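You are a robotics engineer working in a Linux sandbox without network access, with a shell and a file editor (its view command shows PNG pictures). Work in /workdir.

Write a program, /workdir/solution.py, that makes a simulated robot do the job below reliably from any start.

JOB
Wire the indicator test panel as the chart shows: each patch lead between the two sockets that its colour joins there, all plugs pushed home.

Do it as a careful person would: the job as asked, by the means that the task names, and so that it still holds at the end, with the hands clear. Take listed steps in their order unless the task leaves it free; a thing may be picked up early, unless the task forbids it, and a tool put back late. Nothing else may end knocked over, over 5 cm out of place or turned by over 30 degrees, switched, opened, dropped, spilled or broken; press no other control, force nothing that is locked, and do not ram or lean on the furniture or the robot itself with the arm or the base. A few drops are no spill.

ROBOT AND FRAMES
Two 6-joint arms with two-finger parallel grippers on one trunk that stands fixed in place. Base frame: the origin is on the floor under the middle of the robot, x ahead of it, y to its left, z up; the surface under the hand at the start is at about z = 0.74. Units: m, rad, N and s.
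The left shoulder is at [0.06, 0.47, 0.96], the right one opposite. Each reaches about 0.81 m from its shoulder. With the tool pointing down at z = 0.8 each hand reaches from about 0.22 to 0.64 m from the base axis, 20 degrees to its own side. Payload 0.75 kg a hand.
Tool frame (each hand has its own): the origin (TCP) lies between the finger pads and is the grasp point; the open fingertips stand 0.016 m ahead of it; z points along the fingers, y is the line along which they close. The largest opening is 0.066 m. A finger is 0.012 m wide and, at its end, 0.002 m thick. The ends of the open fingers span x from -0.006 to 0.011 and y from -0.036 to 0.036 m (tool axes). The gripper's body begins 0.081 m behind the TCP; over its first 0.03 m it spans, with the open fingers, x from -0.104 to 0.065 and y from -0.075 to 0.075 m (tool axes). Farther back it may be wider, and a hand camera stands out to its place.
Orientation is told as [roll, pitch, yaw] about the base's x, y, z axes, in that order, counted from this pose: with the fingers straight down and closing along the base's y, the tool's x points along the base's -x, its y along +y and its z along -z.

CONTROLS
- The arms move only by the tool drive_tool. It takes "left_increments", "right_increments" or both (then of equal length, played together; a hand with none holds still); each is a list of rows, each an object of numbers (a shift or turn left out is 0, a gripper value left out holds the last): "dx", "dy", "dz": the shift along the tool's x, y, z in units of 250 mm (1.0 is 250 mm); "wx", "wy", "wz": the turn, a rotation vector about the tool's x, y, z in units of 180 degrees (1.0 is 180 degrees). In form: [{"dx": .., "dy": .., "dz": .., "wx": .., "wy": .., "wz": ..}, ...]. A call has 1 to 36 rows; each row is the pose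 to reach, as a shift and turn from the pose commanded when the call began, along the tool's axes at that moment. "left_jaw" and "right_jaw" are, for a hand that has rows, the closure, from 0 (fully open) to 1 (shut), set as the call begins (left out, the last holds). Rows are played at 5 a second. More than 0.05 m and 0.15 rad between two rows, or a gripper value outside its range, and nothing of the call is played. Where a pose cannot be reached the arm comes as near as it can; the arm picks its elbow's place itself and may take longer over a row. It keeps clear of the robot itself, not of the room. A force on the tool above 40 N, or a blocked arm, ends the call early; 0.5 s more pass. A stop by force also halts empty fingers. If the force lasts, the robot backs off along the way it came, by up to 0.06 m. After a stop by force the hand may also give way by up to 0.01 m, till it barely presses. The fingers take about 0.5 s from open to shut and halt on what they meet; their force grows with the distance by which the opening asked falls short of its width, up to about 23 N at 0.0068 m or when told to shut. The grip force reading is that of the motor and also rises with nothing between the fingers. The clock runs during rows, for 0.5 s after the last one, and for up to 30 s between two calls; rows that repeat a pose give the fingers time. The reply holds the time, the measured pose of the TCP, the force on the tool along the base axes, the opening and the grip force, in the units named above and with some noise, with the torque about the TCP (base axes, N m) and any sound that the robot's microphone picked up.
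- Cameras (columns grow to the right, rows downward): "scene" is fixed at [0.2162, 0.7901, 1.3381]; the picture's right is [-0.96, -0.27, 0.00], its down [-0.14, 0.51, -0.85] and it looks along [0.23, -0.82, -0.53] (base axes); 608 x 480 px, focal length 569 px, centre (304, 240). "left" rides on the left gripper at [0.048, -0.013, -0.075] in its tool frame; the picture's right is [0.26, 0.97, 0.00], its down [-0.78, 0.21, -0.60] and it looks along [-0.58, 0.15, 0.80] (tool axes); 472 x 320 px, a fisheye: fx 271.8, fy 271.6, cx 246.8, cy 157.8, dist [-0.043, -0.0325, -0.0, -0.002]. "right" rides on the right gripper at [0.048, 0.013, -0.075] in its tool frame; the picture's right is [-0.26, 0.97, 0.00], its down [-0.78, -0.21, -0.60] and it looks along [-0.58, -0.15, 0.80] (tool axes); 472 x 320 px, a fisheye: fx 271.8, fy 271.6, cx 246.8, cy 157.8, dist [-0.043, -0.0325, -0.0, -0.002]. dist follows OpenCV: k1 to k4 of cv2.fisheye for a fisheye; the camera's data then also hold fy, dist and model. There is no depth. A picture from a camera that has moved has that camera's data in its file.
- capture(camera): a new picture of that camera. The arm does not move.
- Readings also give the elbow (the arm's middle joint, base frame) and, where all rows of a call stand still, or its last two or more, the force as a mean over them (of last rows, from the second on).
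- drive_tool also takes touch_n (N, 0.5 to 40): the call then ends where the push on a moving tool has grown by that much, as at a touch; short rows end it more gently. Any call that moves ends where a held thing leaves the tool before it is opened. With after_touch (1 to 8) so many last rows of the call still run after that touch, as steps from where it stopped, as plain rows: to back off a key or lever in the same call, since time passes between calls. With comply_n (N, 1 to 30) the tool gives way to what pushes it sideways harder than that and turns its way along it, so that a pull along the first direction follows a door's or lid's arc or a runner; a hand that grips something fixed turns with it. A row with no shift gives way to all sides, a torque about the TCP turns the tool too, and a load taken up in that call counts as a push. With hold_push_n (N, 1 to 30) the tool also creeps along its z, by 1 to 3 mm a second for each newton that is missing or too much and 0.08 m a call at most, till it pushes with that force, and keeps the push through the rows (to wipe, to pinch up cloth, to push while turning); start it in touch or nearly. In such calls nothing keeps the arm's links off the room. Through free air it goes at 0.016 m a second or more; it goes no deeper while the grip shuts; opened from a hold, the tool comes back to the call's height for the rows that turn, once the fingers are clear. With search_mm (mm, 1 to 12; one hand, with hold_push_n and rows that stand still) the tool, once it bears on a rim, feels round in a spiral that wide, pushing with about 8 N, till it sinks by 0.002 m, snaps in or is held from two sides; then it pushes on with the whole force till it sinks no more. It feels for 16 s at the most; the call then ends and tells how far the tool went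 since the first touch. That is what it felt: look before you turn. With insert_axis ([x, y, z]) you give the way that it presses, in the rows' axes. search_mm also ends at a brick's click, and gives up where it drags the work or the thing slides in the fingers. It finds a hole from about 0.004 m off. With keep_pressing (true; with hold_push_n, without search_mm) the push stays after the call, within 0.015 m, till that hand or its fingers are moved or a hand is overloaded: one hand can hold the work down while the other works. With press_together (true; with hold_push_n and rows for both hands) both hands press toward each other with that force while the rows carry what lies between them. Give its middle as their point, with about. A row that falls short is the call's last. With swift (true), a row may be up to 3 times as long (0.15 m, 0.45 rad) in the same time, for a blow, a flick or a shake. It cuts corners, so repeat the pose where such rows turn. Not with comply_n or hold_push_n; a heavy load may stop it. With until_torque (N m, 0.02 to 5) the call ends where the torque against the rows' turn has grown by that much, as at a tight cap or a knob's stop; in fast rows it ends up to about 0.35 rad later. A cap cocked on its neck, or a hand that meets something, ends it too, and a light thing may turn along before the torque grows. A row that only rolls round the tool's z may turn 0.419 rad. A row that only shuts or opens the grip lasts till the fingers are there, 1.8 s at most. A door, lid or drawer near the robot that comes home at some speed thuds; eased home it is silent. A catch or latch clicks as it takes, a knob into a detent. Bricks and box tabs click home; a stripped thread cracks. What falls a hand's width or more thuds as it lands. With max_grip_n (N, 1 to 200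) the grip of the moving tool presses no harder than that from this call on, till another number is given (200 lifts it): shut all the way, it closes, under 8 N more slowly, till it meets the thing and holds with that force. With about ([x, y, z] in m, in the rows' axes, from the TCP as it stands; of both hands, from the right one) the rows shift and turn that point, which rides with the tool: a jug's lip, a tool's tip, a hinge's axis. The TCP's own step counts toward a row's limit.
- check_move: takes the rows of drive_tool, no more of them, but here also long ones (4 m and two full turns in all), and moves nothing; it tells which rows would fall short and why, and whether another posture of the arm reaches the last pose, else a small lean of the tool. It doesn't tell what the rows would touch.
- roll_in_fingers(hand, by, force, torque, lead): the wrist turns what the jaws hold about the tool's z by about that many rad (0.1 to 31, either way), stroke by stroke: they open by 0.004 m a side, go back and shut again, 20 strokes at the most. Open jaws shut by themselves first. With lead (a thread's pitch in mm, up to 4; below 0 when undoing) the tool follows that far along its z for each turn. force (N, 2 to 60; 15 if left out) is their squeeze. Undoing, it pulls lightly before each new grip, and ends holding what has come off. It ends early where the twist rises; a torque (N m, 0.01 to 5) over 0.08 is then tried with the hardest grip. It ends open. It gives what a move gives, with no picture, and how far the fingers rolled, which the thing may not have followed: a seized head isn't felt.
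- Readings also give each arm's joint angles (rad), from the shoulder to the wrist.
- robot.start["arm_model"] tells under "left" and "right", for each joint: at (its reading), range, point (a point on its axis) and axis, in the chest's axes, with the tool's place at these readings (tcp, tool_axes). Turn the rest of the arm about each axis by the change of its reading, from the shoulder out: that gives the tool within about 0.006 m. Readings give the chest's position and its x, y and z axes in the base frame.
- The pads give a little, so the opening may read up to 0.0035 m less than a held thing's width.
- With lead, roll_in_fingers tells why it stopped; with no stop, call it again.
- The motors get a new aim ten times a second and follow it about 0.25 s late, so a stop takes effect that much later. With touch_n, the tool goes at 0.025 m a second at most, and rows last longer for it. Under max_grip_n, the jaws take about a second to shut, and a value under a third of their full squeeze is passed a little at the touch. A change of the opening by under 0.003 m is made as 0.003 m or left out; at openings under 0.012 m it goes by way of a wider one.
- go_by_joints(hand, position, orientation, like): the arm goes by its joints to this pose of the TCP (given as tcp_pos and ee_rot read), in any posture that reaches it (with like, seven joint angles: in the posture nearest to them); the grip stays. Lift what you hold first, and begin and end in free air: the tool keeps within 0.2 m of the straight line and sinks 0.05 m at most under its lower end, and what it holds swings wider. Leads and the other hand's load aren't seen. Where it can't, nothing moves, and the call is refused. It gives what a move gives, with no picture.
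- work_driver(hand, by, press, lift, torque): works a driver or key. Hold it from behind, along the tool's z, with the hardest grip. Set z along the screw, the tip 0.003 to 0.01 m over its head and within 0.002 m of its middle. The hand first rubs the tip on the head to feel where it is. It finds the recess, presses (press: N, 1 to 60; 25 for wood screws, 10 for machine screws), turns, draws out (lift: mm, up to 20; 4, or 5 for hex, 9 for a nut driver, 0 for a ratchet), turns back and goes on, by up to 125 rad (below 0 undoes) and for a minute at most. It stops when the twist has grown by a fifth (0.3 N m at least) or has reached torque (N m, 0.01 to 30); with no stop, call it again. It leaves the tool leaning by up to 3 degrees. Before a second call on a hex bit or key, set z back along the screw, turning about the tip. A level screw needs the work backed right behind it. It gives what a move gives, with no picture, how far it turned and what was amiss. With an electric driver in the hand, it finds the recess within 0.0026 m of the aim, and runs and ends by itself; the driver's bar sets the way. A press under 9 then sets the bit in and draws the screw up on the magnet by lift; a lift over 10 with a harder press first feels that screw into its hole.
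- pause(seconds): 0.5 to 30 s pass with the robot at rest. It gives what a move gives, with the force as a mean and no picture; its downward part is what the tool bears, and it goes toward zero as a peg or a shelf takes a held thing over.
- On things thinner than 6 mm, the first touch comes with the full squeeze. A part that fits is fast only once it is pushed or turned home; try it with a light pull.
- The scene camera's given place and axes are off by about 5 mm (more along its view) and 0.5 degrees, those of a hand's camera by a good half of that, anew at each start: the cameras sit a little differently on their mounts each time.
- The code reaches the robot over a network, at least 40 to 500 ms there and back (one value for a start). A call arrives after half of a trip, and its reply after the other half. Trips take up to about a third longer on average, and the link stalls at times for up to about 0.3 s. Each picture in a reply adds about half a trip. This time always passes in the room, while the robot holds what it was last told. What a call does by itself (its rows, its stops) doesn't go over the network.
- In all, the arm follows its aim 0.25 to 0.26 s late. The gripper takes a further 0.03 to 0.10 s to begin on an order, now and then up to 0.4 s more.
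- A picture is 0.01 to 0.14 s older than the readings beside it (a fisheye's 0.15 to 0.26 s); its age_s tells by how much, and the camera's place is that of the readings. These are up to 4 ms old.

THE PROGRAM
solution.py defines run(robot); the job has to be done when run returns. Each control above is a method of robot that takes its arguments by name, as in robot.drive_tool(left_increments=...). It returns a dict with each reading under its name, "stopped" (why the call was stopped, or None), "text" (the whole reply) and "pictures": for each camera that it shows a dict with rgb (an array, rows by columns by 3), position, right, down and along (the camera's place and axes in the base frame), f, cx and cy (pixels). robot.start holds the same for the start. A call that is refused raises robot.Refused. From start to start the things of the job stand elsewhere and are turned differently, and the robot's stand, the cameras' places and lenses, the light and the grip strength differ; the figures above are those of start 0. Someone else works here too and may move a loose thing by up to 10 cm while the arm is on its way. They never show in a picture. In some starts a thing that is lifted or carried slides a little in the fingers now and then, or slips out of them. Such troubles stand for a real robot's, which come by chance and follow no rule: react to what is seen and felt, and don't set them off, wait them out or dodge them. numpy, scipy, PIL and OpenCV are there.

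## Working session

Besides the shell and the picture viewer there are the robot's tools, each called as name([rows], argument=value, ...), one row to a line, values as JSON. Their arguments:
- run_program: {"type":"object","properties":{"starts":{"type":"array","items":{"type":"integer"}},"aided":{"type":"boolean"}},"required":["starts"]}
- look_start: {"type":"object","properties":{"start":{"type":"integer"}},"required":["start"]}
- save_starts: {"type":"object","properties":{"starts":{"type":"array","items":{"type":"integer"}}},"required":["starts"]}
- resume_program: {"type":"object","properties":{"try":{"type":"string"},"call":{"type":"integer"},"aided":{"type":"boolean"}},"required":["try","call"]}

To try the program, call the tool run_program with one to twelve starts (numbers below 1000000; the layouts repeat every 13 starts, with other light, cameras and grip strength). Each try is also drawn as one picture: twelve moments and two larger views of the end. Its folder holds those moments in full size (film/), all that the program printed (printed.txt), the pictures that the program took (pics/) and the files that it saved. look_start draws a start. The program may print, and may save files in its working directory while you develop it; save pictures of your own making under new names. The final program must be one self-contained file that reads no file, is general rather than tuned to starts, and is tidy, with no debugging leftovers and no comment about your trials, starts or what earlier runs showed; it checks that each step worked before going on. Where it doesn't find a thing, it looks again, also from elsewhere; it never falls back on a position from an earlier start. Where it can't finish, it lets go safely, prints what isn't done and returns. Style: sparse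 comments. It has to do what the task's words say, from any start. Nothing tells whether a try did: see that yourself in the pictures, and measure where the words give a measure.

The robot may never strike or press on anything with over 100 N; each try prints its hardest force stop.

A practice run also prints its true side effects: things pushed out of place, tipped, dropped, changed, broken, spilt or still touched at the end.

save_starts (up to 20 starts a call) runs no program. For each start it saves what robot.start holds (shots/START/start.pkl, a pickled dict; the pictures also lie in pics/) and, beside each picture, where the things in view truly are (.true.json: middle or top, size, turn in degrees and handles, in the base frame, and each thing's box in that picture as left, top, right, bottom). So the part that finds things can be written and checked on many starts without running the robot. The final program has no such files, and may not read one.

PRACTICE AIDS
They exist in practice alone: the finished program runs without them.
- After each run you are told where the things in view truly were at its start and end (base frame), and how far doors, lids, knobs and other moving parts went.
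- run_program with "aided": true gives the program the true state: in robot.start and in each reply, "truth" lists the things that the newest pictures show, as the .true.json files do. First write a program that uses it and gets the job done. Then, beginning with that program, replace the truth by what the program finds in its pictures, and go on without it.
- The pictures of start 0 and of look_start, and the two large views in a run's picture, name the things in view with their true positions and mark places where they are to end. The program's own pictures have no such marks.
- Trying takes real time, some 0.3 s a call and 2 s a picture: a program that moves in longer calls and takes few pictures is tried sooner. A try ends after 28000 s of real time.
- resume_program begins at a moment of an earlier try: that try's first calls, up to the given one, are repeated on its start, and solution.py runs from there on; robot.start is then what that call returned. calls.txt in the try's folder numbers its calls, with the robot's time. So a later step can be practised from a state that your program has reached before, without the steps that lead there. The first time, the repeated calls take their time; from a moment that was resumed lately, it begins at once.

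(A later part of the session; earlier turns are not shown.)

```bash
cd /workdir; cat src/60_plan.py src/70_job.py; cat dev/hook.py dev/build.sh; ls dev; ls
```

```text
# ---------------------------------------------------------------- the order of the moves

CORD = 0.40
TILTS = {np.radians(degrees): cost for degrees, cost in ((10, 0.5), (15, 0.1), (20, 0.0), (25, 0.2), (30, 0.6))}
TABLE_LEANS = {np.radians(degrees): cost for degrees, cost in ((0, 0.0), (8, 0.4), (16, 1.2), (25, 3.0))}
SOCKET_LEANS = {np.radians(degrees): cost for degrees, cost in ((0, 0.0), (10, 0.1), (20, 0.3), (30, 0.7))}
MOVE_COST, COVER_COST, CLUTTER_COST, TWIST_COST = 2.0, 1.8, 4.0, 12.0


def easiest_lean(hand, leans, poses):
    """The cost and the lean with which the hand best reaches the poses that the function gives for a lean."""
    best = (np.inf, 0.0)
    for lean, cost in leans.items():
        if cost < best[0]:
            best = min(best, (cost + max(hand.strain(*pose) for pose in poses(-hand.side * lean)), -hand.side * lean))
    return best


def cord_course(one, other):
    """A guess of how the cord between two plugs lies."""
    t = np.linspace(0, 1, 50)[:, None]
    start, end = one.at(-BODY - RELIEF), other.at(-BODY - RELIEF)
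    for reach in np.arange(0.02, 0.3, 0.01):
        course = ((1 - t) ** 2 * ((1 + 2 * t) * start - 3 * t * reach * one.axis)
                  + t ** 2 * ((3 - 2 * t) * end - 3 * (1 - t) * reach * other.axis))
        if np.linalg.norm(np.diff(course, axis=0), axis=1).sum() > CORD:
            break
    return course[:, :2]


class Place:
    """Where a plug is or could be put: on the table or in a socket."""

    def __init__(self, plug, socket=None, back=0.013, clutter=None, doubt=0.0):
        self.plug, self.socket, self.back, self.clutter, self.doubt = plug, socket, back, clutter or {}, doubt
        self.known_grips = {}

    def grips(self, hand, backward):
        """For each tilt, the cost of the best grip here and that grip."""
        if (hand, backward) not in self.known_grips:
            grips = self.known_grips[hand, backward] = {}
            for tilt, tilt_cost in TILTS.items():
                cost, lean = easiest_lean(hand, TABLE_LEANS if self.socket is None else SOCKET_LEANS,
                                          lambda lean: self.poses(Grip(tilt, lean, self.back, backward)))
                if np.isfinite(cost):
                    grips[tilt] = (cost + tilt_cost / 2, Grip(tilt, lean, self.back, backward))
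        return self.known_grips[hand, backward]

    def poses(self, grip):
        if self.socket is None:
            return [grip.pose(self.plug), grip.pose(self.plug, 0.06)]
        axes = tool_axes(grip.tilt, 0.0, grip.lean)
        return [(self.plug.at(-grip.back - gap) - axes @ PAD, axes) for gap in (0.002, 0.05)]


class Planner:
    """Seeks an order of moves that twists no cord and takes few plugs from under one."""

    def __init__(self, hands, sockets, spots, relays):
        self.hands, self.sockets, self.spots, self.relays = hands, sockets, spots, relays
        self.transfer = functools.lru_cache(None)(self._transfer)
        self.cover = functools.lru_cache(None)(self._cover)
        self.course = functools.lru_cache(None)(lambda one, other: cord_course(one.plug, other.plug))
        self.drag = functools.lru_cache(None)(self._drag)
        self.crowds = functools.lru_cache(None)(lambda one, other: other.socket is None and one.plug.near(other.plug, 0.035))

    def _transfer(self, start, goal):
        """The cost, the hand and the grips at both ends for the best way to carry a plug."""
        ways = [(np.inf, None, None, None)]
        turned = goal.socket is None and abs(start.plug.yaw) > 1.2
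        for hand, backward in itertools.product(self.hands, (False, True)[:1 + turned]):
            for tilt, (cost, grip) in start.grips(hand, backward).items():
                if tilt in goal.grips(hand, backward):
                    end_cost, end_grip = goal.grips(hand, backward)[tilt]
                    ways.append((MOVE_COST + cost + end_cost + goal.doubt + backward, hand, grip, end_grip))
        return min(ways, key=lambda way: way[0])

    def _cover(self, place, one, other):
        gaps = np.linalg.norm(self.course(one, other) - place.plug.at(-place.back)[:2], axis=1)
        return 0.0 if place in (one, other) else COVER_COST * np.exp(-(gaps.min() / 0.025) ** 2)

    @staticmethod
    def _drag(start, goal, other):
        """The cost of twisting the cord, or of pulling at its other end."""
        if other is None:
            return TWIST_COST
        span = np.linalg.norm(goal.plug.at(-BODY - RELIEF) - other.plug.at(-BODY - RELIEF))
        before, after = (place.plug.middle[1] - other.plug.middle[1] for place in (start, goal))
        twist = TWIST_COST * np.clip((0.04 - after * np.sign(before)) / 0.06, 0, 1) ** 2
        if other.socket is not None:
            return np.inf if span > 0.86 * CORD else twist
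        return twist + 25 * max(0.0, span - 0.65 * CORD)

    def socket_for(self, colour, place, other):
        """The left plug of a lead goes into its left socket."""
        free = [s for s in self.sockets if s.plug.colour == colour and s is not other]
        divide = np.mean([p.plug.middle[1] for p in ([other] if other else free)])
        return free[0 if place.plug.middle[1] > divide else -1]

    def hindrance(self, leads, moved, place):
        """The cost of the cords at a lying plug: as seen, or as guessed for the leads that have been moved."""
        return sum(self.cover(place, *ends) if c in moved and len(ends) == 2 else CLUTTER_COST * place.clutter.get(c, 0.0)
                   for c, ends in leads.items())

    @staticmethod
    def loose_ends(leads):
        return [(colour, index, place, ends[index - 1] if len(ends) == 2 else None)
                for colour, ends in leads.items() for index, place in enumerate(ends) if place.socket is None]

    def moves(self, leads, moved):
        spots = [s for s in self.spots if not any(self.crowds(s, p) for ends in leads.values() for p in ends)]
        for colour, index, start, other in self.loose_ends(leads):
            taking = self.hindrance(leads, moved, start) + start.doubt
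            for goal in [self.socket_for(colour, start, other)] + spots:
                cost = taking + self.transfer(start, goal)[0] + self.drag(start, goal, other)
                if goal.socket is None:
                    cost += sum(0.7 + 2 * goal.plug.near(spot, 0.03) for c, spot in self.relays if c == colour)
                if np.isfinite(cost):
                    yield cost, colour, start, goal, {**leads, colour: leads[colour][:index] + (goal,) + leads[colour][index + 1:]}

    def outlook(self, leads, moved):
        """A low guess of what it costs to get the loose plugs into their sockets."""
        return sum(min(self.transfer(place, self.socket_for(colour, place, other))[0], 2.5 * MOVE_COST)
                   + 0.7 * self.hindrance(leads, moved, place) for colour, _, place, other in self.loose_ends(leads))

    def first_move(self, leads):
        """The start and the goal of the first move of the best order found, or None."""
        beam, best = [(0.0, leads, frozenset(), ())], (100 * len(self.loose_ends(leads)), ())
        for _ in range(14):
            options = {}
            for so_far, state, moved, steps in beam:
                for cost, colour, start, goal, after in self.moves(state, moved):
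                    key = tuple(after.values())
                    if key not in options or so_far + cost < options[key][0]:
                        options[key] = (so_far + cost, after, moved | {colour}, steps + ((start, goal),))
            rated = sorted(((option[0] + self.outlook(*option[1:3]), option) for option in options.values()), key=lambda r: r[0])[:40]
            for rating, (_, state, _, steps) in rated:
                best = min(best, (rating + 100 * len(self.loose_ends(state)), steps), key=lambda b: b[0])
            beam = [option for rating, option in rated if rating < best[0]]
        plog('PLAN', best[0], ' '.join('%s%s>%s' % ((s.plug.colour or '.')[0], (s.plug.middle[:2] * 100).round().astype(int), g.socket if g.socket is not None else (g.plug.middle[:2] * 100).round().astype(int)) for s, g in best[1]))  #DBG
        return best[1][0] if best[1] else None


# ---------------------------------------------------------------- the job

TABLE_Z = 0.74
# Places over the table from which it is searched, each with the hand's tilt: the usual ones, and more for a close search.
SURVEY = [(-0.19, y, 0.17, -8) for y in (0.27, 0.16, 0.05, -0.06, -0.17, -0.28)]
CLOSE_SURVEY = [(x, y, z, tilt) for y in (0.38, 0.3, 0.21, 0.11, 0.0, -0.11, -0.22, -0.31, -0.38)
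                for x, z, tilt in ((-0.11, 0.13, -10), (-0.24, 0.15, -25))]
GRIP_BACKS = {0.009: 0.12, 0.013: 0.0, 0.017: 0.04, 0.021: 0.15}
MOST_MOVES = 30


class Job:
    def __init__(self, robot):
        self.robot = robot
        self.hands = [Hand(robot, name) for name in ("left", "right")]
        self.set_origin(np.array([0.53, 0.0, TABLE_Z]))
        self.sockets, self.spots = [], []
        self.gaps, self.forces = {}, {}
        self.failures, self.relays = [], []

    def set_origin(self, origin):
        self.origin = origin
        for hand in self.hands:
            hand.origin = origin
            hand.seen_at = hand.pose()

    def park(self, hand):
        hand.jump(np.array([0.27, 0.34 * hand.side, 0.9]) - self.origin, tool_axes(0.0))

    def look_from(self, hand, x, y, z, tilt):
        hand.move((np.array([x, y, z]), tool_axes(np.radians(tilt))), step=0.04, rest=2, width=hand.OPENING)
        return hand.look()

    def find_panel(self):
        for hand in self.hands:
            self.park(hand)
        view = View(self.robot.capture(camera="scene")["pictures"]["scene"])
        view = view.placed(view.position - self.origin, view.axes)
        fit = locate_by_face(view, np.zeros(3), variances(0.1, 0.2, 0.01, 0.005, 0.005, 0.1), (0.09, 0.2, 0.02, 0))
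        self.set_origin(self.origin - fit.x[:3] * [1, 1, 0])
        plog('origin', self.origin * 1000, int(fit.inliers.sum()), fit.share, np.degrees(fit.x[3:6]))  #DBG
        return view.placed(view.position + fit.x[:3], view.axes)

    def calibrate(self, hand):
        views = []
        for y, tilt in ((0.3, 10), (0.18, -12)):
            hand.move((np.array([-0.22, y * hand.side - self.origin[1], 0.2]), tool_axes(np.radians(tilt))), step=0.04, rest=1)
            views.append(hand.snap())
        position, share = fit_mount(views[0], np.max([view.rgb.mean(axis=2) for view in views], axis=0), hand.width)
        plog('mount', (position - hand.mount[0]) * 1000, share)  #DBG
        hand.mount = (position, hand.mount[1])
        y = 0.15 * hand.side - self.origin[1]
        self.look_from(hand, -0.22, y, 0.17, 15)
        self.look_from(hand, -0.14, y, 0.1, 15)
        self.park(hand)

    def survey(self, stations):
        tables = []
        for hand in self.hands:
            own = [s for s in stations if (s[1] + self.origin[1]) * hand.side > 0
                   and np.isfinite(hand.strain(np.array(s[:3]), tool_axes(np.radians(s[3]))))]
            tables += [TableView(self.look_from(hand, *station)) for station in sorted(own, key=lambda s: -s[1] * hand.side)]
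            self.park(hand)
        return tables

    def failures_at(self, plug):
        return [back for other, back in self.failures if other.colour == plug.colour and other.near(plug, 0.02)]

    def lying_plugs(self, tables, colour, count):
        """The places of the most clearly seen plugs of a colour."""
        fits = [(fit, table) for table in tables for fit in table.plugs(colour) if fit.inliers.sum() >= 30 and fit.share > 0.55]
        fits.sort(key=lambda f: 60 * np.linalg.norm(f[0].plug.middle - f[1].view.position) - f[0].inliers.sum())
        places = []
        for fit, table in fits:
            if len(places) < count and not any(fit.plug.near(place.plug, 0.016) for place in places):
                failed = self.failures_at(fit.plug)
                back = min(GRIP_BACKS, key=lambda b: GRIP_BACKS[b] + 0.2 * failed.count(b) + sum(table.clutter(fit.plug, b).values()))
                places.append(Place(fit.plug, None, back, table.clutter(fit.plug, back), len(failed) + 2.0 * (fit.inliers.sum() < 41)))
                plog('seen', colour, fit.plug.at(-0.012)[:2] * 1000, round(np.degrees(fit.plug.yaw)), int(fit.inliers.sum()), back, {c[0]: round(v, 2) for c, v in places[-1].clutter.items() if v > 0.03}, tstr(fit.plug))  #DBG
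        return places

    def leads(self, tables):
        """For each colour, where the lead's ends are."""
        leads = {}
        for colour in COLOURS:
            plugged = [s for s in self.sockets if s.plug.colour == colour and s.socket in self.gaps]
            leads[colour] = tuple(plugged + (self.lying_plugs(tables, colour, 2 - len(plugged)) if len(plugged) < 2 else []))
        return leads

    def free_spots(self, tables):
        """The clearest place to lay a plug in each strip of the table."""
        taken = cv2.blur(cv2.dilate(np.clip(2 * merged_clutter(tables) - 0.7, 0, 1), np.ones((35, 13))), (13, 13))
        grid = plane_grid(LYING_Z * Z, -Y, -X, np.arange(-0.27, 0.271, 0.005), np.arange(0.085, 0.221, 0.015)).reshape(-1, 3)
        x, y, _ = (grid + self.origin).T
        costs = CLUTTER_COST * cv2.remap(taken, table_cells(grid - 0.006 * X)[None], None, cv2.INTER_LINEAR)[0] + 6 * np.abs(x - 0.39)
        strips = np.round(np.sign(y) * np.abs(y / 0.03) ** 0.75)
        best = [np.where(strips == strip, costs, np.inf).argmin() for strip in np.unique(strips)]
        return [Place(Plug(None, grid[index] + BODY / 2 * X, X), doubt=costs[index]) for index in best]

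    def next_move(self, closely):
        tables = self.survey(SURVEY)
        leads = self.leads(tables)
        if closely or any(len(ends) < 2 for ends in leads.values()):
            tables += self.survey(CLOSE_SURVEY)
            leads = self.leads(tables)
        self.spots = self.free_spots(tables)
        plog('spots', ' '.join('%s%.1f' % ((s.plug.middle[:2] * 100).round().astype(int), s.doubt) for s in self.spots))  #DBG
        planner = Planner(self.hands, self.sockets, self.spots, self.relays)
        move = planner.first_move(leads)
        note_plan(tables, leads, planner, move)  #DBG
        return move and move + planner.transfer(*move)[1:]

    def withdraw(self, hand):
        """Opens the fingers, takes them up and away from the panel, and parks the hand."""
        try:
            if hand.width < STRADDLE - 0.004:
                hand.grip(STRADDLE)
            place, axes = hand.pose()
            clear = place + 0.035 * unit(Z - axes[2, 1] * axes[:, 1]) - 0.006 * X * (place[0] > -0.04)
            hand.move((clear, axes), (np.array([min(clear[0], -0.07), clear[1], max(clear[2], 0.12)]), axes), step=0.015, rest=0)
        except Mishap as mishap:
            print(f"While withdrawing, {mishap}.")
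        self.park(hand)

    @staticmethod
    def seating(hand, socket):
        return easiest_lean(hand, SOCKET_LEANS, lambda lean: [seat_pose(socket, lean, gap) for gap in (0.0, 0.025)])

    def seat(self, hand, socket):
        """With the hand at the socket: sees whether its plug is in it, and presses it till it is seen to be home."""
        cost, lean = self.seating(hand, socket)
        for presses in range(4):
            gap = gap_at_socket(hand.look(), self.sockets[socket].plug.colour, socket)
            if gap is None:
                self.gaps.pop(socket, None)
                return
            self.gaps[socket] = gap
            if gap < HOME_GAP or presses == 3 or not np.isfinite(cost):
                return
            self.forces[socket] = min(press_home(hand, socket, lean, gap, self.forces.get(socket, 8)), 20)

    def inspect(self, sockets):
        """Goes from socket to socket, and seats the plugs that aren't home."""
        for hand in self.hands:
            own = [n for n in sockets if hand is min(self.hands, key=lambda h: self.seating(h, n)[0])]
            for socket in own:
                lean = self.seating(hand, socket)[1]
                try:
                    hand.move(seat_pose(socket, lean, 0.03, 0.06), step=0.03, width=WIDE)
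                    hand.look()
                    hand.move(seat_pose(socket, lean, 0.0, 0.03), step=0.015)
                    self.seat(hand, socket)
                    hand.move(seat_pose(socket, lean, 0.005, 0.04), step=0.015, rest=0)
                except Mishap as mishap:
                    print(f"Trying again: {mishap}.")
                    self.withdraw(hand)
            if own:
                self.withdraw(hand)

    def lay_aside(self, held):
        """Lays a plug that didn't go in on a clear spot nearby, from where it can be taken afresh."""
        hand, grip, plug = held.hand, held.grip, held.now()
        ways = [(spot.doubt + 12 * abs(spot.plug.front[1] - plug.front[1]) + cost, spot.plug, end_grip) for spot in self.spots
                for tilt, (cost, end_grip) in spot.grips(hand, grip.backward).items() if tilt == grip.tilt]
        place, axes = hand.pose()
        try:
            hand.move((place - max(0.0, plug.front[0] + 0.06) * X, axes), step=0.008, rest=0)
            if ways:
                put_down(held, *min(ways, key=lambda way: way[0])[1:])
        except Mishap as mishap:
            print(f"While laying a plug aside, {mishap}.")

    def carry_out(self, start, goal, hand, grip, end_grip):
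        plog('MOVE', hand.name, start.plug.colour, start.plug.middle[:2] * 1000, '>', goal.socket, goal.plug.middle[:2] * 1000, 'tilt/lean', np.degrees([grip.tilt, grip.lean, end_grip.lean]), grip.back, grip.backward)  #DBG
        held = None
        try:
            held = pick_up(hand, start.plug, grip, shallow=len(self.failures_at(start.plug)) % 2 == 1)
            if goal.socket is None:
                self.relays.append((start.plug.colour, goal.plug))
                put_down(held, goal.plug, Grip(grip.tilt, end_grip.lean, grip.back, grip.backward))
            else:
                plug_in(held, goal.socket, end_grip.lean)
                held = None
                self.seat(hand, goal.socket)
        except Mishap as mishap:
            print(f"Trying again: {mishap}.")
            plog('MISHAP', mishap)  #DBG
            self.failures.append((start.plug, grip.back))
            if held and held.is_held():
                self.lay_aside(held)
        self.withdraw(hand)
        if goal.socket is not None and goal.socket in self.undone():
            self.inspect([goal.socket])

    def undone(self):
        return [n for n in range(len(SOCKET_Y)) if self.gaps.get(n, np.inf) >= HOME_GAP]

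    def run(self):
        scene = self.find_panel()
        for hand in self.hands:
            self.calibrate(hand)
        self.sockets = [Place(Plug(colour, socket_place(n), X), n) for n, colour in enumerate(read_chart(scene))]
        stalls = 0
        for _ in range(MOST_MOVES):
            move = len(self.gaps) < len(self.sockets) and self.next_move(closely=stalls > 0)
            if move:
                stalls = 0
                self.carry_out(*move)
                continue
            self.inspect(range(len(self.sockets)))
            stalls += 1
            if not self.undone() or stalls == 3:
                break
        plog('END', self.undone(), {n: round(g * 1000, 1) for n, g in sorted(self.gaps.items())})  #DBG
        note_plan(self.survey(SURVEY), {}, None, None)  #DBG


def run(robot):
    Job(robot).run()


# ======== development hook
import pickle, traceback, time
np.set_printoptions(precision=1, suppress=True, linewidth=200)
def _same(a, b):
    if isinstance(a, dict): return isinstance(b, dict) and a.keys() == b.keys() and all(_same(a[k], b[k]) for k in a)
    if isinstance(a, (list, tuple)): return isinstance(b, (list, tuple)) and len(a) == len(b) and all(_same(x, y) for x, y in zip(a, b))
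    return a == b or (isinstance(a, float) and abs(a - b) < 1e-5)
class Diverged(BaseException): pass
class Rec:
    def __init__(s, robot):
        s.r = robot; s.Refused = robot.Refused; s.old = []
        if RESUME: s.old = pickle.load(open(RESUME[0], 'rb'))[:RESUME[1] + 1]
        s.start = s.old[0][2] if s.old else robot.start
        s.log = [('start', {}, s.start)]; s.truth = s.start.get('truth')
    def __getattr__(s, name):
        def f(**kw):
            k = len(s.log)
            if k < len(s.old):
                if s.old[k][0] != name or not _same(s.old[k][1], kw): plog('DIVERGED', name, s.old[k][0]); print('DIVERGED at', k); raise Diverged()
                r = s.old[k][2]
            else:
                try: r = getattr(s.r, name)(**kw)
                except s.Refused as e: plog('REFUSED', name, str(e)[:300]); raise
            s.log.append((name, kw, r))
            if r.get('truth') is not None: s.truth = r['truth']
            if r.get('stopped'): plog('STOPPED', r['stopped'])
            extra = [l for l in r.get('text', '').split('\n') if l and not l.startswith(('stops so far', 'time', 'left', 'right', 'chest', 'taken', 'stopped'))]
            if extra: plog('TEXT', extra)
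            return r
        return f
REC = None
def plog(*a):
    with open('dbg.txt', 'a') as f: print('[%d]' % (len(REC.log) - 1), *[round(float(x), 4) if isinstance(x, (float, np.floating)) else x for x in a], file=f)
VIEWS = []; ORG = [np.zeros(3)]
def note_view(h, v, before):
    P, A = h.pose(); f = h.face_fit; ORG[0] = h.origin
    d = (P - before[0]) * 1000
    if not h.located or np.abs(d).max() > 2.5: plog('  look', h.name[0], h.located, 'corr', d, np.degrees(turn_between(before[1], A)), 'sd', np.sqrt(np.diag(h.cov))[:3] * 1000, f and (int(f.inliers.sum()), round(float(f.share), 2), round(float(f.surprise), 1)))
    VIEWS.append((len(REC.log) - 1, h.name, v, P, A, h.width, REC.truth))
def tstr(p):
    ts = [t for t in REC.truth or [] if t['name'].endswith(p.colour + ' banana plug')]
    if not ts: return ''
    t = min(ts, key=lambda t: np.linalg.norm(np.array(t['centre']) - ORG[0] - p.at(-0.012)))
    return 'TRUE %s %d %d' % ((np.array(t['centre']) - ORG[0]) * 1000, t['yaw'] - 90, t['tilt'])
MOST_MOVES = 20; MAPS = []
def top_picture(tables):
    nearest = np.argmin([np.where(t.seen, t.range, np.inf) for t in tables], axis=0)
    ims = np.array([t.view.rectify(TABLE)[0] * t.seen[..., None] for t in tables])
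    return np.ascontiguousarray(np.take_along_axis(ims, nearest[None, ..., None], axis=0)[0]).astype(np.uint8)
def note_plan(tables, leads, planner, move):
    im = top_picture(tables); px = lambda p: tuple(int(round(float(a))) for a in table_cells(np.r_[p[:2], 0]))
    for ends in leads.values():
        for e in ends:
            if e.socket is None: cv2.circle(im, px(e.plug.at(PIN)), 2, (0, 0, 255), -1)
        if len(ends) == 2 and any(e.socket is not None for e in ends):
            for p in cord_course(ends[0].plug, ends[1].plug)[::2]: cv2.circle(im, px(p), 0, (0, 0, 255), -1)
    for s in planner.spots if planner else []: cv2.circle(im, px(s.plug.middle), 2, (255, 255, 255), 1)
    if move: cv2.arrowedLine(im, px(move[0].plug.middle), px(move[1].plug.middle), (255, 0, 255), 1, tipLength=0.05)
    cv2.putText(im, str(len(REC.log) - 1), (70, 260), 0, 0.5, (255, 0, 255))
    MAPS.append(im[:, 65:-65]); ims = MAPS + [0 * MAPS[0]] * (-len(MAPS) % 3)
    cv2.imwrite('maps.png', np.vstack([np.hstack(ims[i:i + 3]) for i in range(0, len(ims), 3)])[..., ::-1])
_run = run
def run(robot):
    global REC
    REC = Rec(robot)
    try:
        _run(REC)
    except Diverged:
        pass
    except Exception:
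        plog(traceback.format_exc()); print('CRASH', traceback.format_exc()[-600:])
    finally:
        pickle.dump(REC.log, open('log.pkl', 'wb'))
        pickle.dump([(i, n, {k: x for k, x in v.__dict__.items() if k not in ('rgb', 'clear')}, P, A, w, t) for i, n, v, P, A, w, t in VIEWS], open('views.pkl', 'wb'))
#!/bin/bash
# build.sh "extra files" [run call]
cd /workdir
cat src/*.py $1 dev/hook.py > solution.py
if [ -n "$2" ]; then echo "RESUME = ('/workdir/runs/$2/log.pkl', $3)" >> solution.py; else echo "RESUME = None" >> solution.py; fi
python3 -c "import solution"
build.sh
cam.py
collect.py
cu.py
e1.py
e2.py
e3.py
e4.py
e5.py
e6.py
e7.py
errs.py
exp.sh
explib.py
finger.pkl
fit_finger.py
hook.py
ins.py
joints.py
jt.py
jt2.py
lib.py
meas.pkl
meas.py
mont.py
panelfits.pkl
plot.py
presses.py
rng.py
s1.py
s2.py
s3.py
s4.py
s5.py
s6.py
s7.py
s8.py
s9.py
scenes.pkl
snaps.py
sock.pkl
sock.py
src_011
stops.py
t1.py
t2.py
t2b.py
t3.py
t4.py
t5.py
t6.py
t7.py
t8.py
t9.py
t_bundle.py
t_col.py
t_joint.py
t_joint2.py
t_panel.py
t_steps.py
t_x.py
u1.py
u2.py
u3.py
u4.py
v1.py
v2.py
v3.py
v4.py
v5.py
v6.py
x1.py
dev
pics
runs
shots
solution.py
src
start0
view
```

```bash
cd /workdir; ls runs | tail -30; ls runs/013* -d; cat dev/lib.py; cat dev/v6.py; cat dev/v5.py; cat dev/meas.py; cat dev/rng.py
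```

```text
007_start1
008_start1
009_start1
010_start13
010_start14
010_start15
010_start16
010_start17
010_start18
010_start19
010_start20
010_start21
010_start22
010_start23
010_start24
011_start14
011_start17
012_start17
013_start26
013_start27
013_start28
013_start29
013_start30
013_start31
013_start32
013_start33
013_start34
013_start35
013_start36
013_start37
runs/013_start26
runs/013_start27
runs/013_start28
runs/013_start29
runs/013_start30
runs/013_start31
runs/013_start32
runs/013_start33
runs/013_start34
runs/013_start35
runs/013_start36
runs/013_start37
import pickle, sys, glob, time
exec(''.join(open(f).read() for f in sorted(glob.glob('/workdir/src/*.py'))))
sys.path.insert(0,'/workdir/dev')
from mont import mont, overlay
np.set_printoptions(precision=1, suppress=True, linewidth=200)
LOG={}
plog=lambda *a: None
tstr=lambda p: ""
def load_views(path):
    out=[]
    for i,n,d,P,A,w,t in pickle.load(open(path,'rb')):
        v=View.__new__(View)
        if 'rgb' not in d:
            if LOG.get('path')!=path: LOG.update(path=path,log=pickle.load(open(path.replace('views.pkl','log.pkl'),'rb')))
            v=View(LOG['log'][i][2]['pictures'][n]); v.__dict__.update(d)
            if n!='scene': v.clear[finger_mask(v.placed(A.T@(v.position-P),A.T@v.axes),w)]=0
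        v.__dict__.update(d); out.append((i,n,v,P,A,w,t))
    return out
def crop(v, centre, half=60, scale=4, gain=1.0, im=None):
    u=np.round(v.project(centre)).astype(int); s=1 if im is None else im.shape[1]//v.rgb.shape[1]
    src=v.rgb if im is None else im
    pad=cv2.copyMakeBorder(src,400*s,400*s,400*s,400*s,cv2.BORDER_CONSTANT)
    c=pad[(u[1]-half+400)*s:(u[1]+half+400)*s,(u[0]-half+400)*s:(u[0]+half+400)*s]
    c=cv2.resize(c,(2*half*scale,)*2,interpolation=cv2.INTER_CUBIC)
    return np.clip(c[::-1,::-1]*float(gain),0,255).astype(np.uint8)
def load_fits(pattern, kind):
    out=[]
    for f in sorted(glob.glob(f'/workdir/runs/{pattern}/fits.pkl')):
        for k,i,vd,gd,ex,t in pickle.load(open(f,'rb')):
            if k==kind:
                v=View.__new__(View); v.__dict__.update(vd); out.append((f.split('/')[-2][-2:],i,v,Plug(gd['colour'],gd['front'],gd['axis']),ex,t))
    return out
def show_fit(v,fit,half=60,scale=2.5):
    im=cv2.resize(v.rgb,None,fx=4,fy=4,interpolation=cv2.INTER_CUBIC)
    px,nm=plug_outline(v,fit.plug,plug_contour((v.position-fit.plug.front)@fit.plug.axis))
    for p,a,b in zip(px,fit.visible,fit.inliers):
        if a: cv2.circle(im,tuple(np.round(p*4+1.5).astype(int)),2,(255,255,255) if b else (255,0,255),-1)
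    u=np.round(v.project(fit.plug.at(-0.017))*4).astype(int); h=half*4
    c=cv2.copyMakeBorder(im,1600,1600,1600,1600,0)[u[1]+1600-h:u[1]+1600+h,u[0]+1600-h:u[0]+1600+h]
    return np.ascontiguousarray(cv2.resize(c,(int(2*half*scale),)*2,interpolation=cv2.INTER_AREA)[::-1,::-1])
def sheet(ims,c=4):
    ims=list(ims)+[0*ims[0]]*(-len(ims)%c); cv2.imwrite('/workdir/view/m.png',np.vstack([np.hstack(ims[i:i+c]) for i in range(0,len(ims),c)])[...,::-1])
exec(open('/workdir/dev/lib.py').read())
ims=[]
for run in sorted(glob.glob('runs/01[03]_start*')):
    try: log=pickle.load(open(f'{run}/log.pkl','rb'))
    except Exception: continue
    pic=[l[2]['pictures']['scene'] for l in log[1:8] if l[0]=='capture' and l[1]['camera']=='scene'][0]
    ims.append((run[-2:],pic,log[0][2]['pictures']['scene']))
pickle.dump(ims,open('dev/scenes.pkl','wb')); print([i[0] for i in ims])
pic=ims[-1][1]
view=View(pic); view=view.placed(view.position-[0.53,0,0.74],view.axes)
fit=locate_by_face(view, np.zeros(3), variances(0.1, 0.2, 0.01, 0.005, 0.005, 0.1), (0.09, 0.2, 0.02, 0))
print(fit.x[:3]*1000,fit.inliers.sum(),fit.share)
view=view.placed(view.position + fit.x[:3], view.axes)
grid = plane_grid(CHART_MIDDLE, -Y, -turn(Y * CHART_LEAN) @ Z, np.arange(-0.33, 0.33, CHART_CELL), np.arange(-0.16, 0.16, CHART_CELL))
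image, seen = view.rectify(grid); im=cv2.resize(image,None,fx=2,fy=2)
image = cv2.GaussianBlur(image.astype(np.float32), (0, 0), 1.0)
tint = image / (cv2.blur(cv2.dilate(image, disc(12)), (15, 15)) + 1)
ink = 1 - tint.min(axis=2)
solid = cv2.GaussianBlur(cv2.erode(ink, disc(2)), (0, 0), 1.0) - cv2.medianBlur((255 * ink).astype(np.uint8), 19) / np.float32(255)
dots = peaks(solid * seen, 0.15, 7)[:80]
for c,r in dots:
    cv2.circle(im,(int(2*c),int(2*r)),2,(255,0,255),-1); cv2.putText(im,COLOURS[np.linalg.norm(CHART_INKS - tint[r, c], axis=1).argmin()][0],(int(2*c)+4,int(2*r)),0,0.4,(0,0,255))
cv2.imwrite('view/m.png',im[...,::-1])
exec(open('/workdir/dev/lib.py').read())
D=pickle.load(open('dev/meas.pkl','rb')); R=[]
def feats(v,p):
    image=cv2.GaussianBlur(v.rgb,(0,0),1.0).astype(np.float32)+8
    line=v.project(p.front+np.arange(-0.016,0.0131,0.0005)[:,None]*p.axis); line=line[v.sees(line)]
    r,g,b=v.pick(image,line).T; bright=np.max([r,g,b],axis=0)
    around=v.pick(cv2.morphologyEx(image.max(axis=2),cv2.MORPH_CLOSE,disc(11)),line)
    sat=1-np.min([r,g,b],axis=0)/bright
    f={'black':(1-bright/around)*(sat<0.3)}
    return {k:float(np.sort(x)[-3]) for k,x in f.items()}
for run,i,vd,col,front,ax,k in D:
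    v=View.__new__(View); v.__dict__.update(vd); p=Plug(col,front,ax); R.append((run,i,col,k,feats(v,p),v,p))
ims=[]
c='black'
S=sorted([r for r in R if r[2]!=c],key=lambda r:-r[4][c])
for r in S[:24]:
    im=np.ascontiguousarray(crop(r[5],r[6].front,45,2,1.3)); cv2.putText(im,'%s/%d %s%.2f'%(r[0],r[1],c[0],r[4][c]),(3,12),0,0.45,(255,0,255)); ims.append(im)
sheet(ims,8)
class R0: start=pickle.load(open('shots/0/start.pkl','rb'))
h=Hand(R0,'left'); h.errors[:]=0
for ox,oy in ((0.555,0.11),(0.555,0.055),(0.555,0.0),(0.504,0.0)):
    h.origin=np.array([ox,oy,0.74])
    for s in (0,2,3,4,5):
        row=[]
        for lean in (0,10,20,30,40):
            pose=seat_pose(s,-np.radians(lean),0); a=h.posture(*pose)
            if a is None: row.append('--'); continue
            J=h.linkage.forward(a)[2]; w=np.linalg.solve(J.T,np.eye(6)[1]*2.4)[:3]
            row.append('%.0f(%.2f,%.1f)'%(np.linalg.norm(w),a[2]-h.linkage.straight_elbow,h.strain(*pose)))
        print(ox,'y=%.3f'%(oy+SOCKET_Y[s]),*row)
exec(open('/workdir/dev/lib.py').read())
import re
out=[]
for f in sorted(glob.glob(f'runs/{sys.argv[1]}_*/dbg.txt')):
    run=f.split('/')[1]; want={}; col=None
    for l in open(f):
        m=re.search(r'MOVE \w+ (\w+)',l)
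        if m: col=m.group(1); k=0
        m=re.match(r'\[(\d+)\]   measured \[(.*?)\] yp \[(.*?)\]',l)
        if m:
            tip=np.array([float(x) for x in m.group(2).split()])/1000; y,p=np.radians([float(x) for x in m.group(3).split()])
            ax=heading(y)*np.cos(p)+Z*np.sin(p); want[int(m.group(1))]=(col,tip-PIN*ax,ax,k); k+=1
    if not want: continue
    for v in load_views(f'runs/{run}/views.pkl'):
        if v[0] in want: out.append((run[-2:],v[0],dict(v[2].__dict__),*want[v[0]]))
pickle.dump(out,open('dev/meas.pkl','wb')); print(len(out))
import sys,re
run=sys.argv[1]; a,b=int(sys.argv[2]),int(sys.argv[3]); pat=sys.argv[4] if len(sys.argv)>4 else '.'
n=0
for l in open(f'/workdir/runs/{run}/dbg.txt'):
    m=re.match(r'\[(\d+)\]',l)
    if m and a<=int(m.group(1))<=b and re.search(pat,l) and n<60:
        n+=1; print(re.sub(r' +',' ',l.rstrip()).replace('[ ','[').replace(' (the readings are from after the stop); the commanded pose is now the measured one','')[:150])
```

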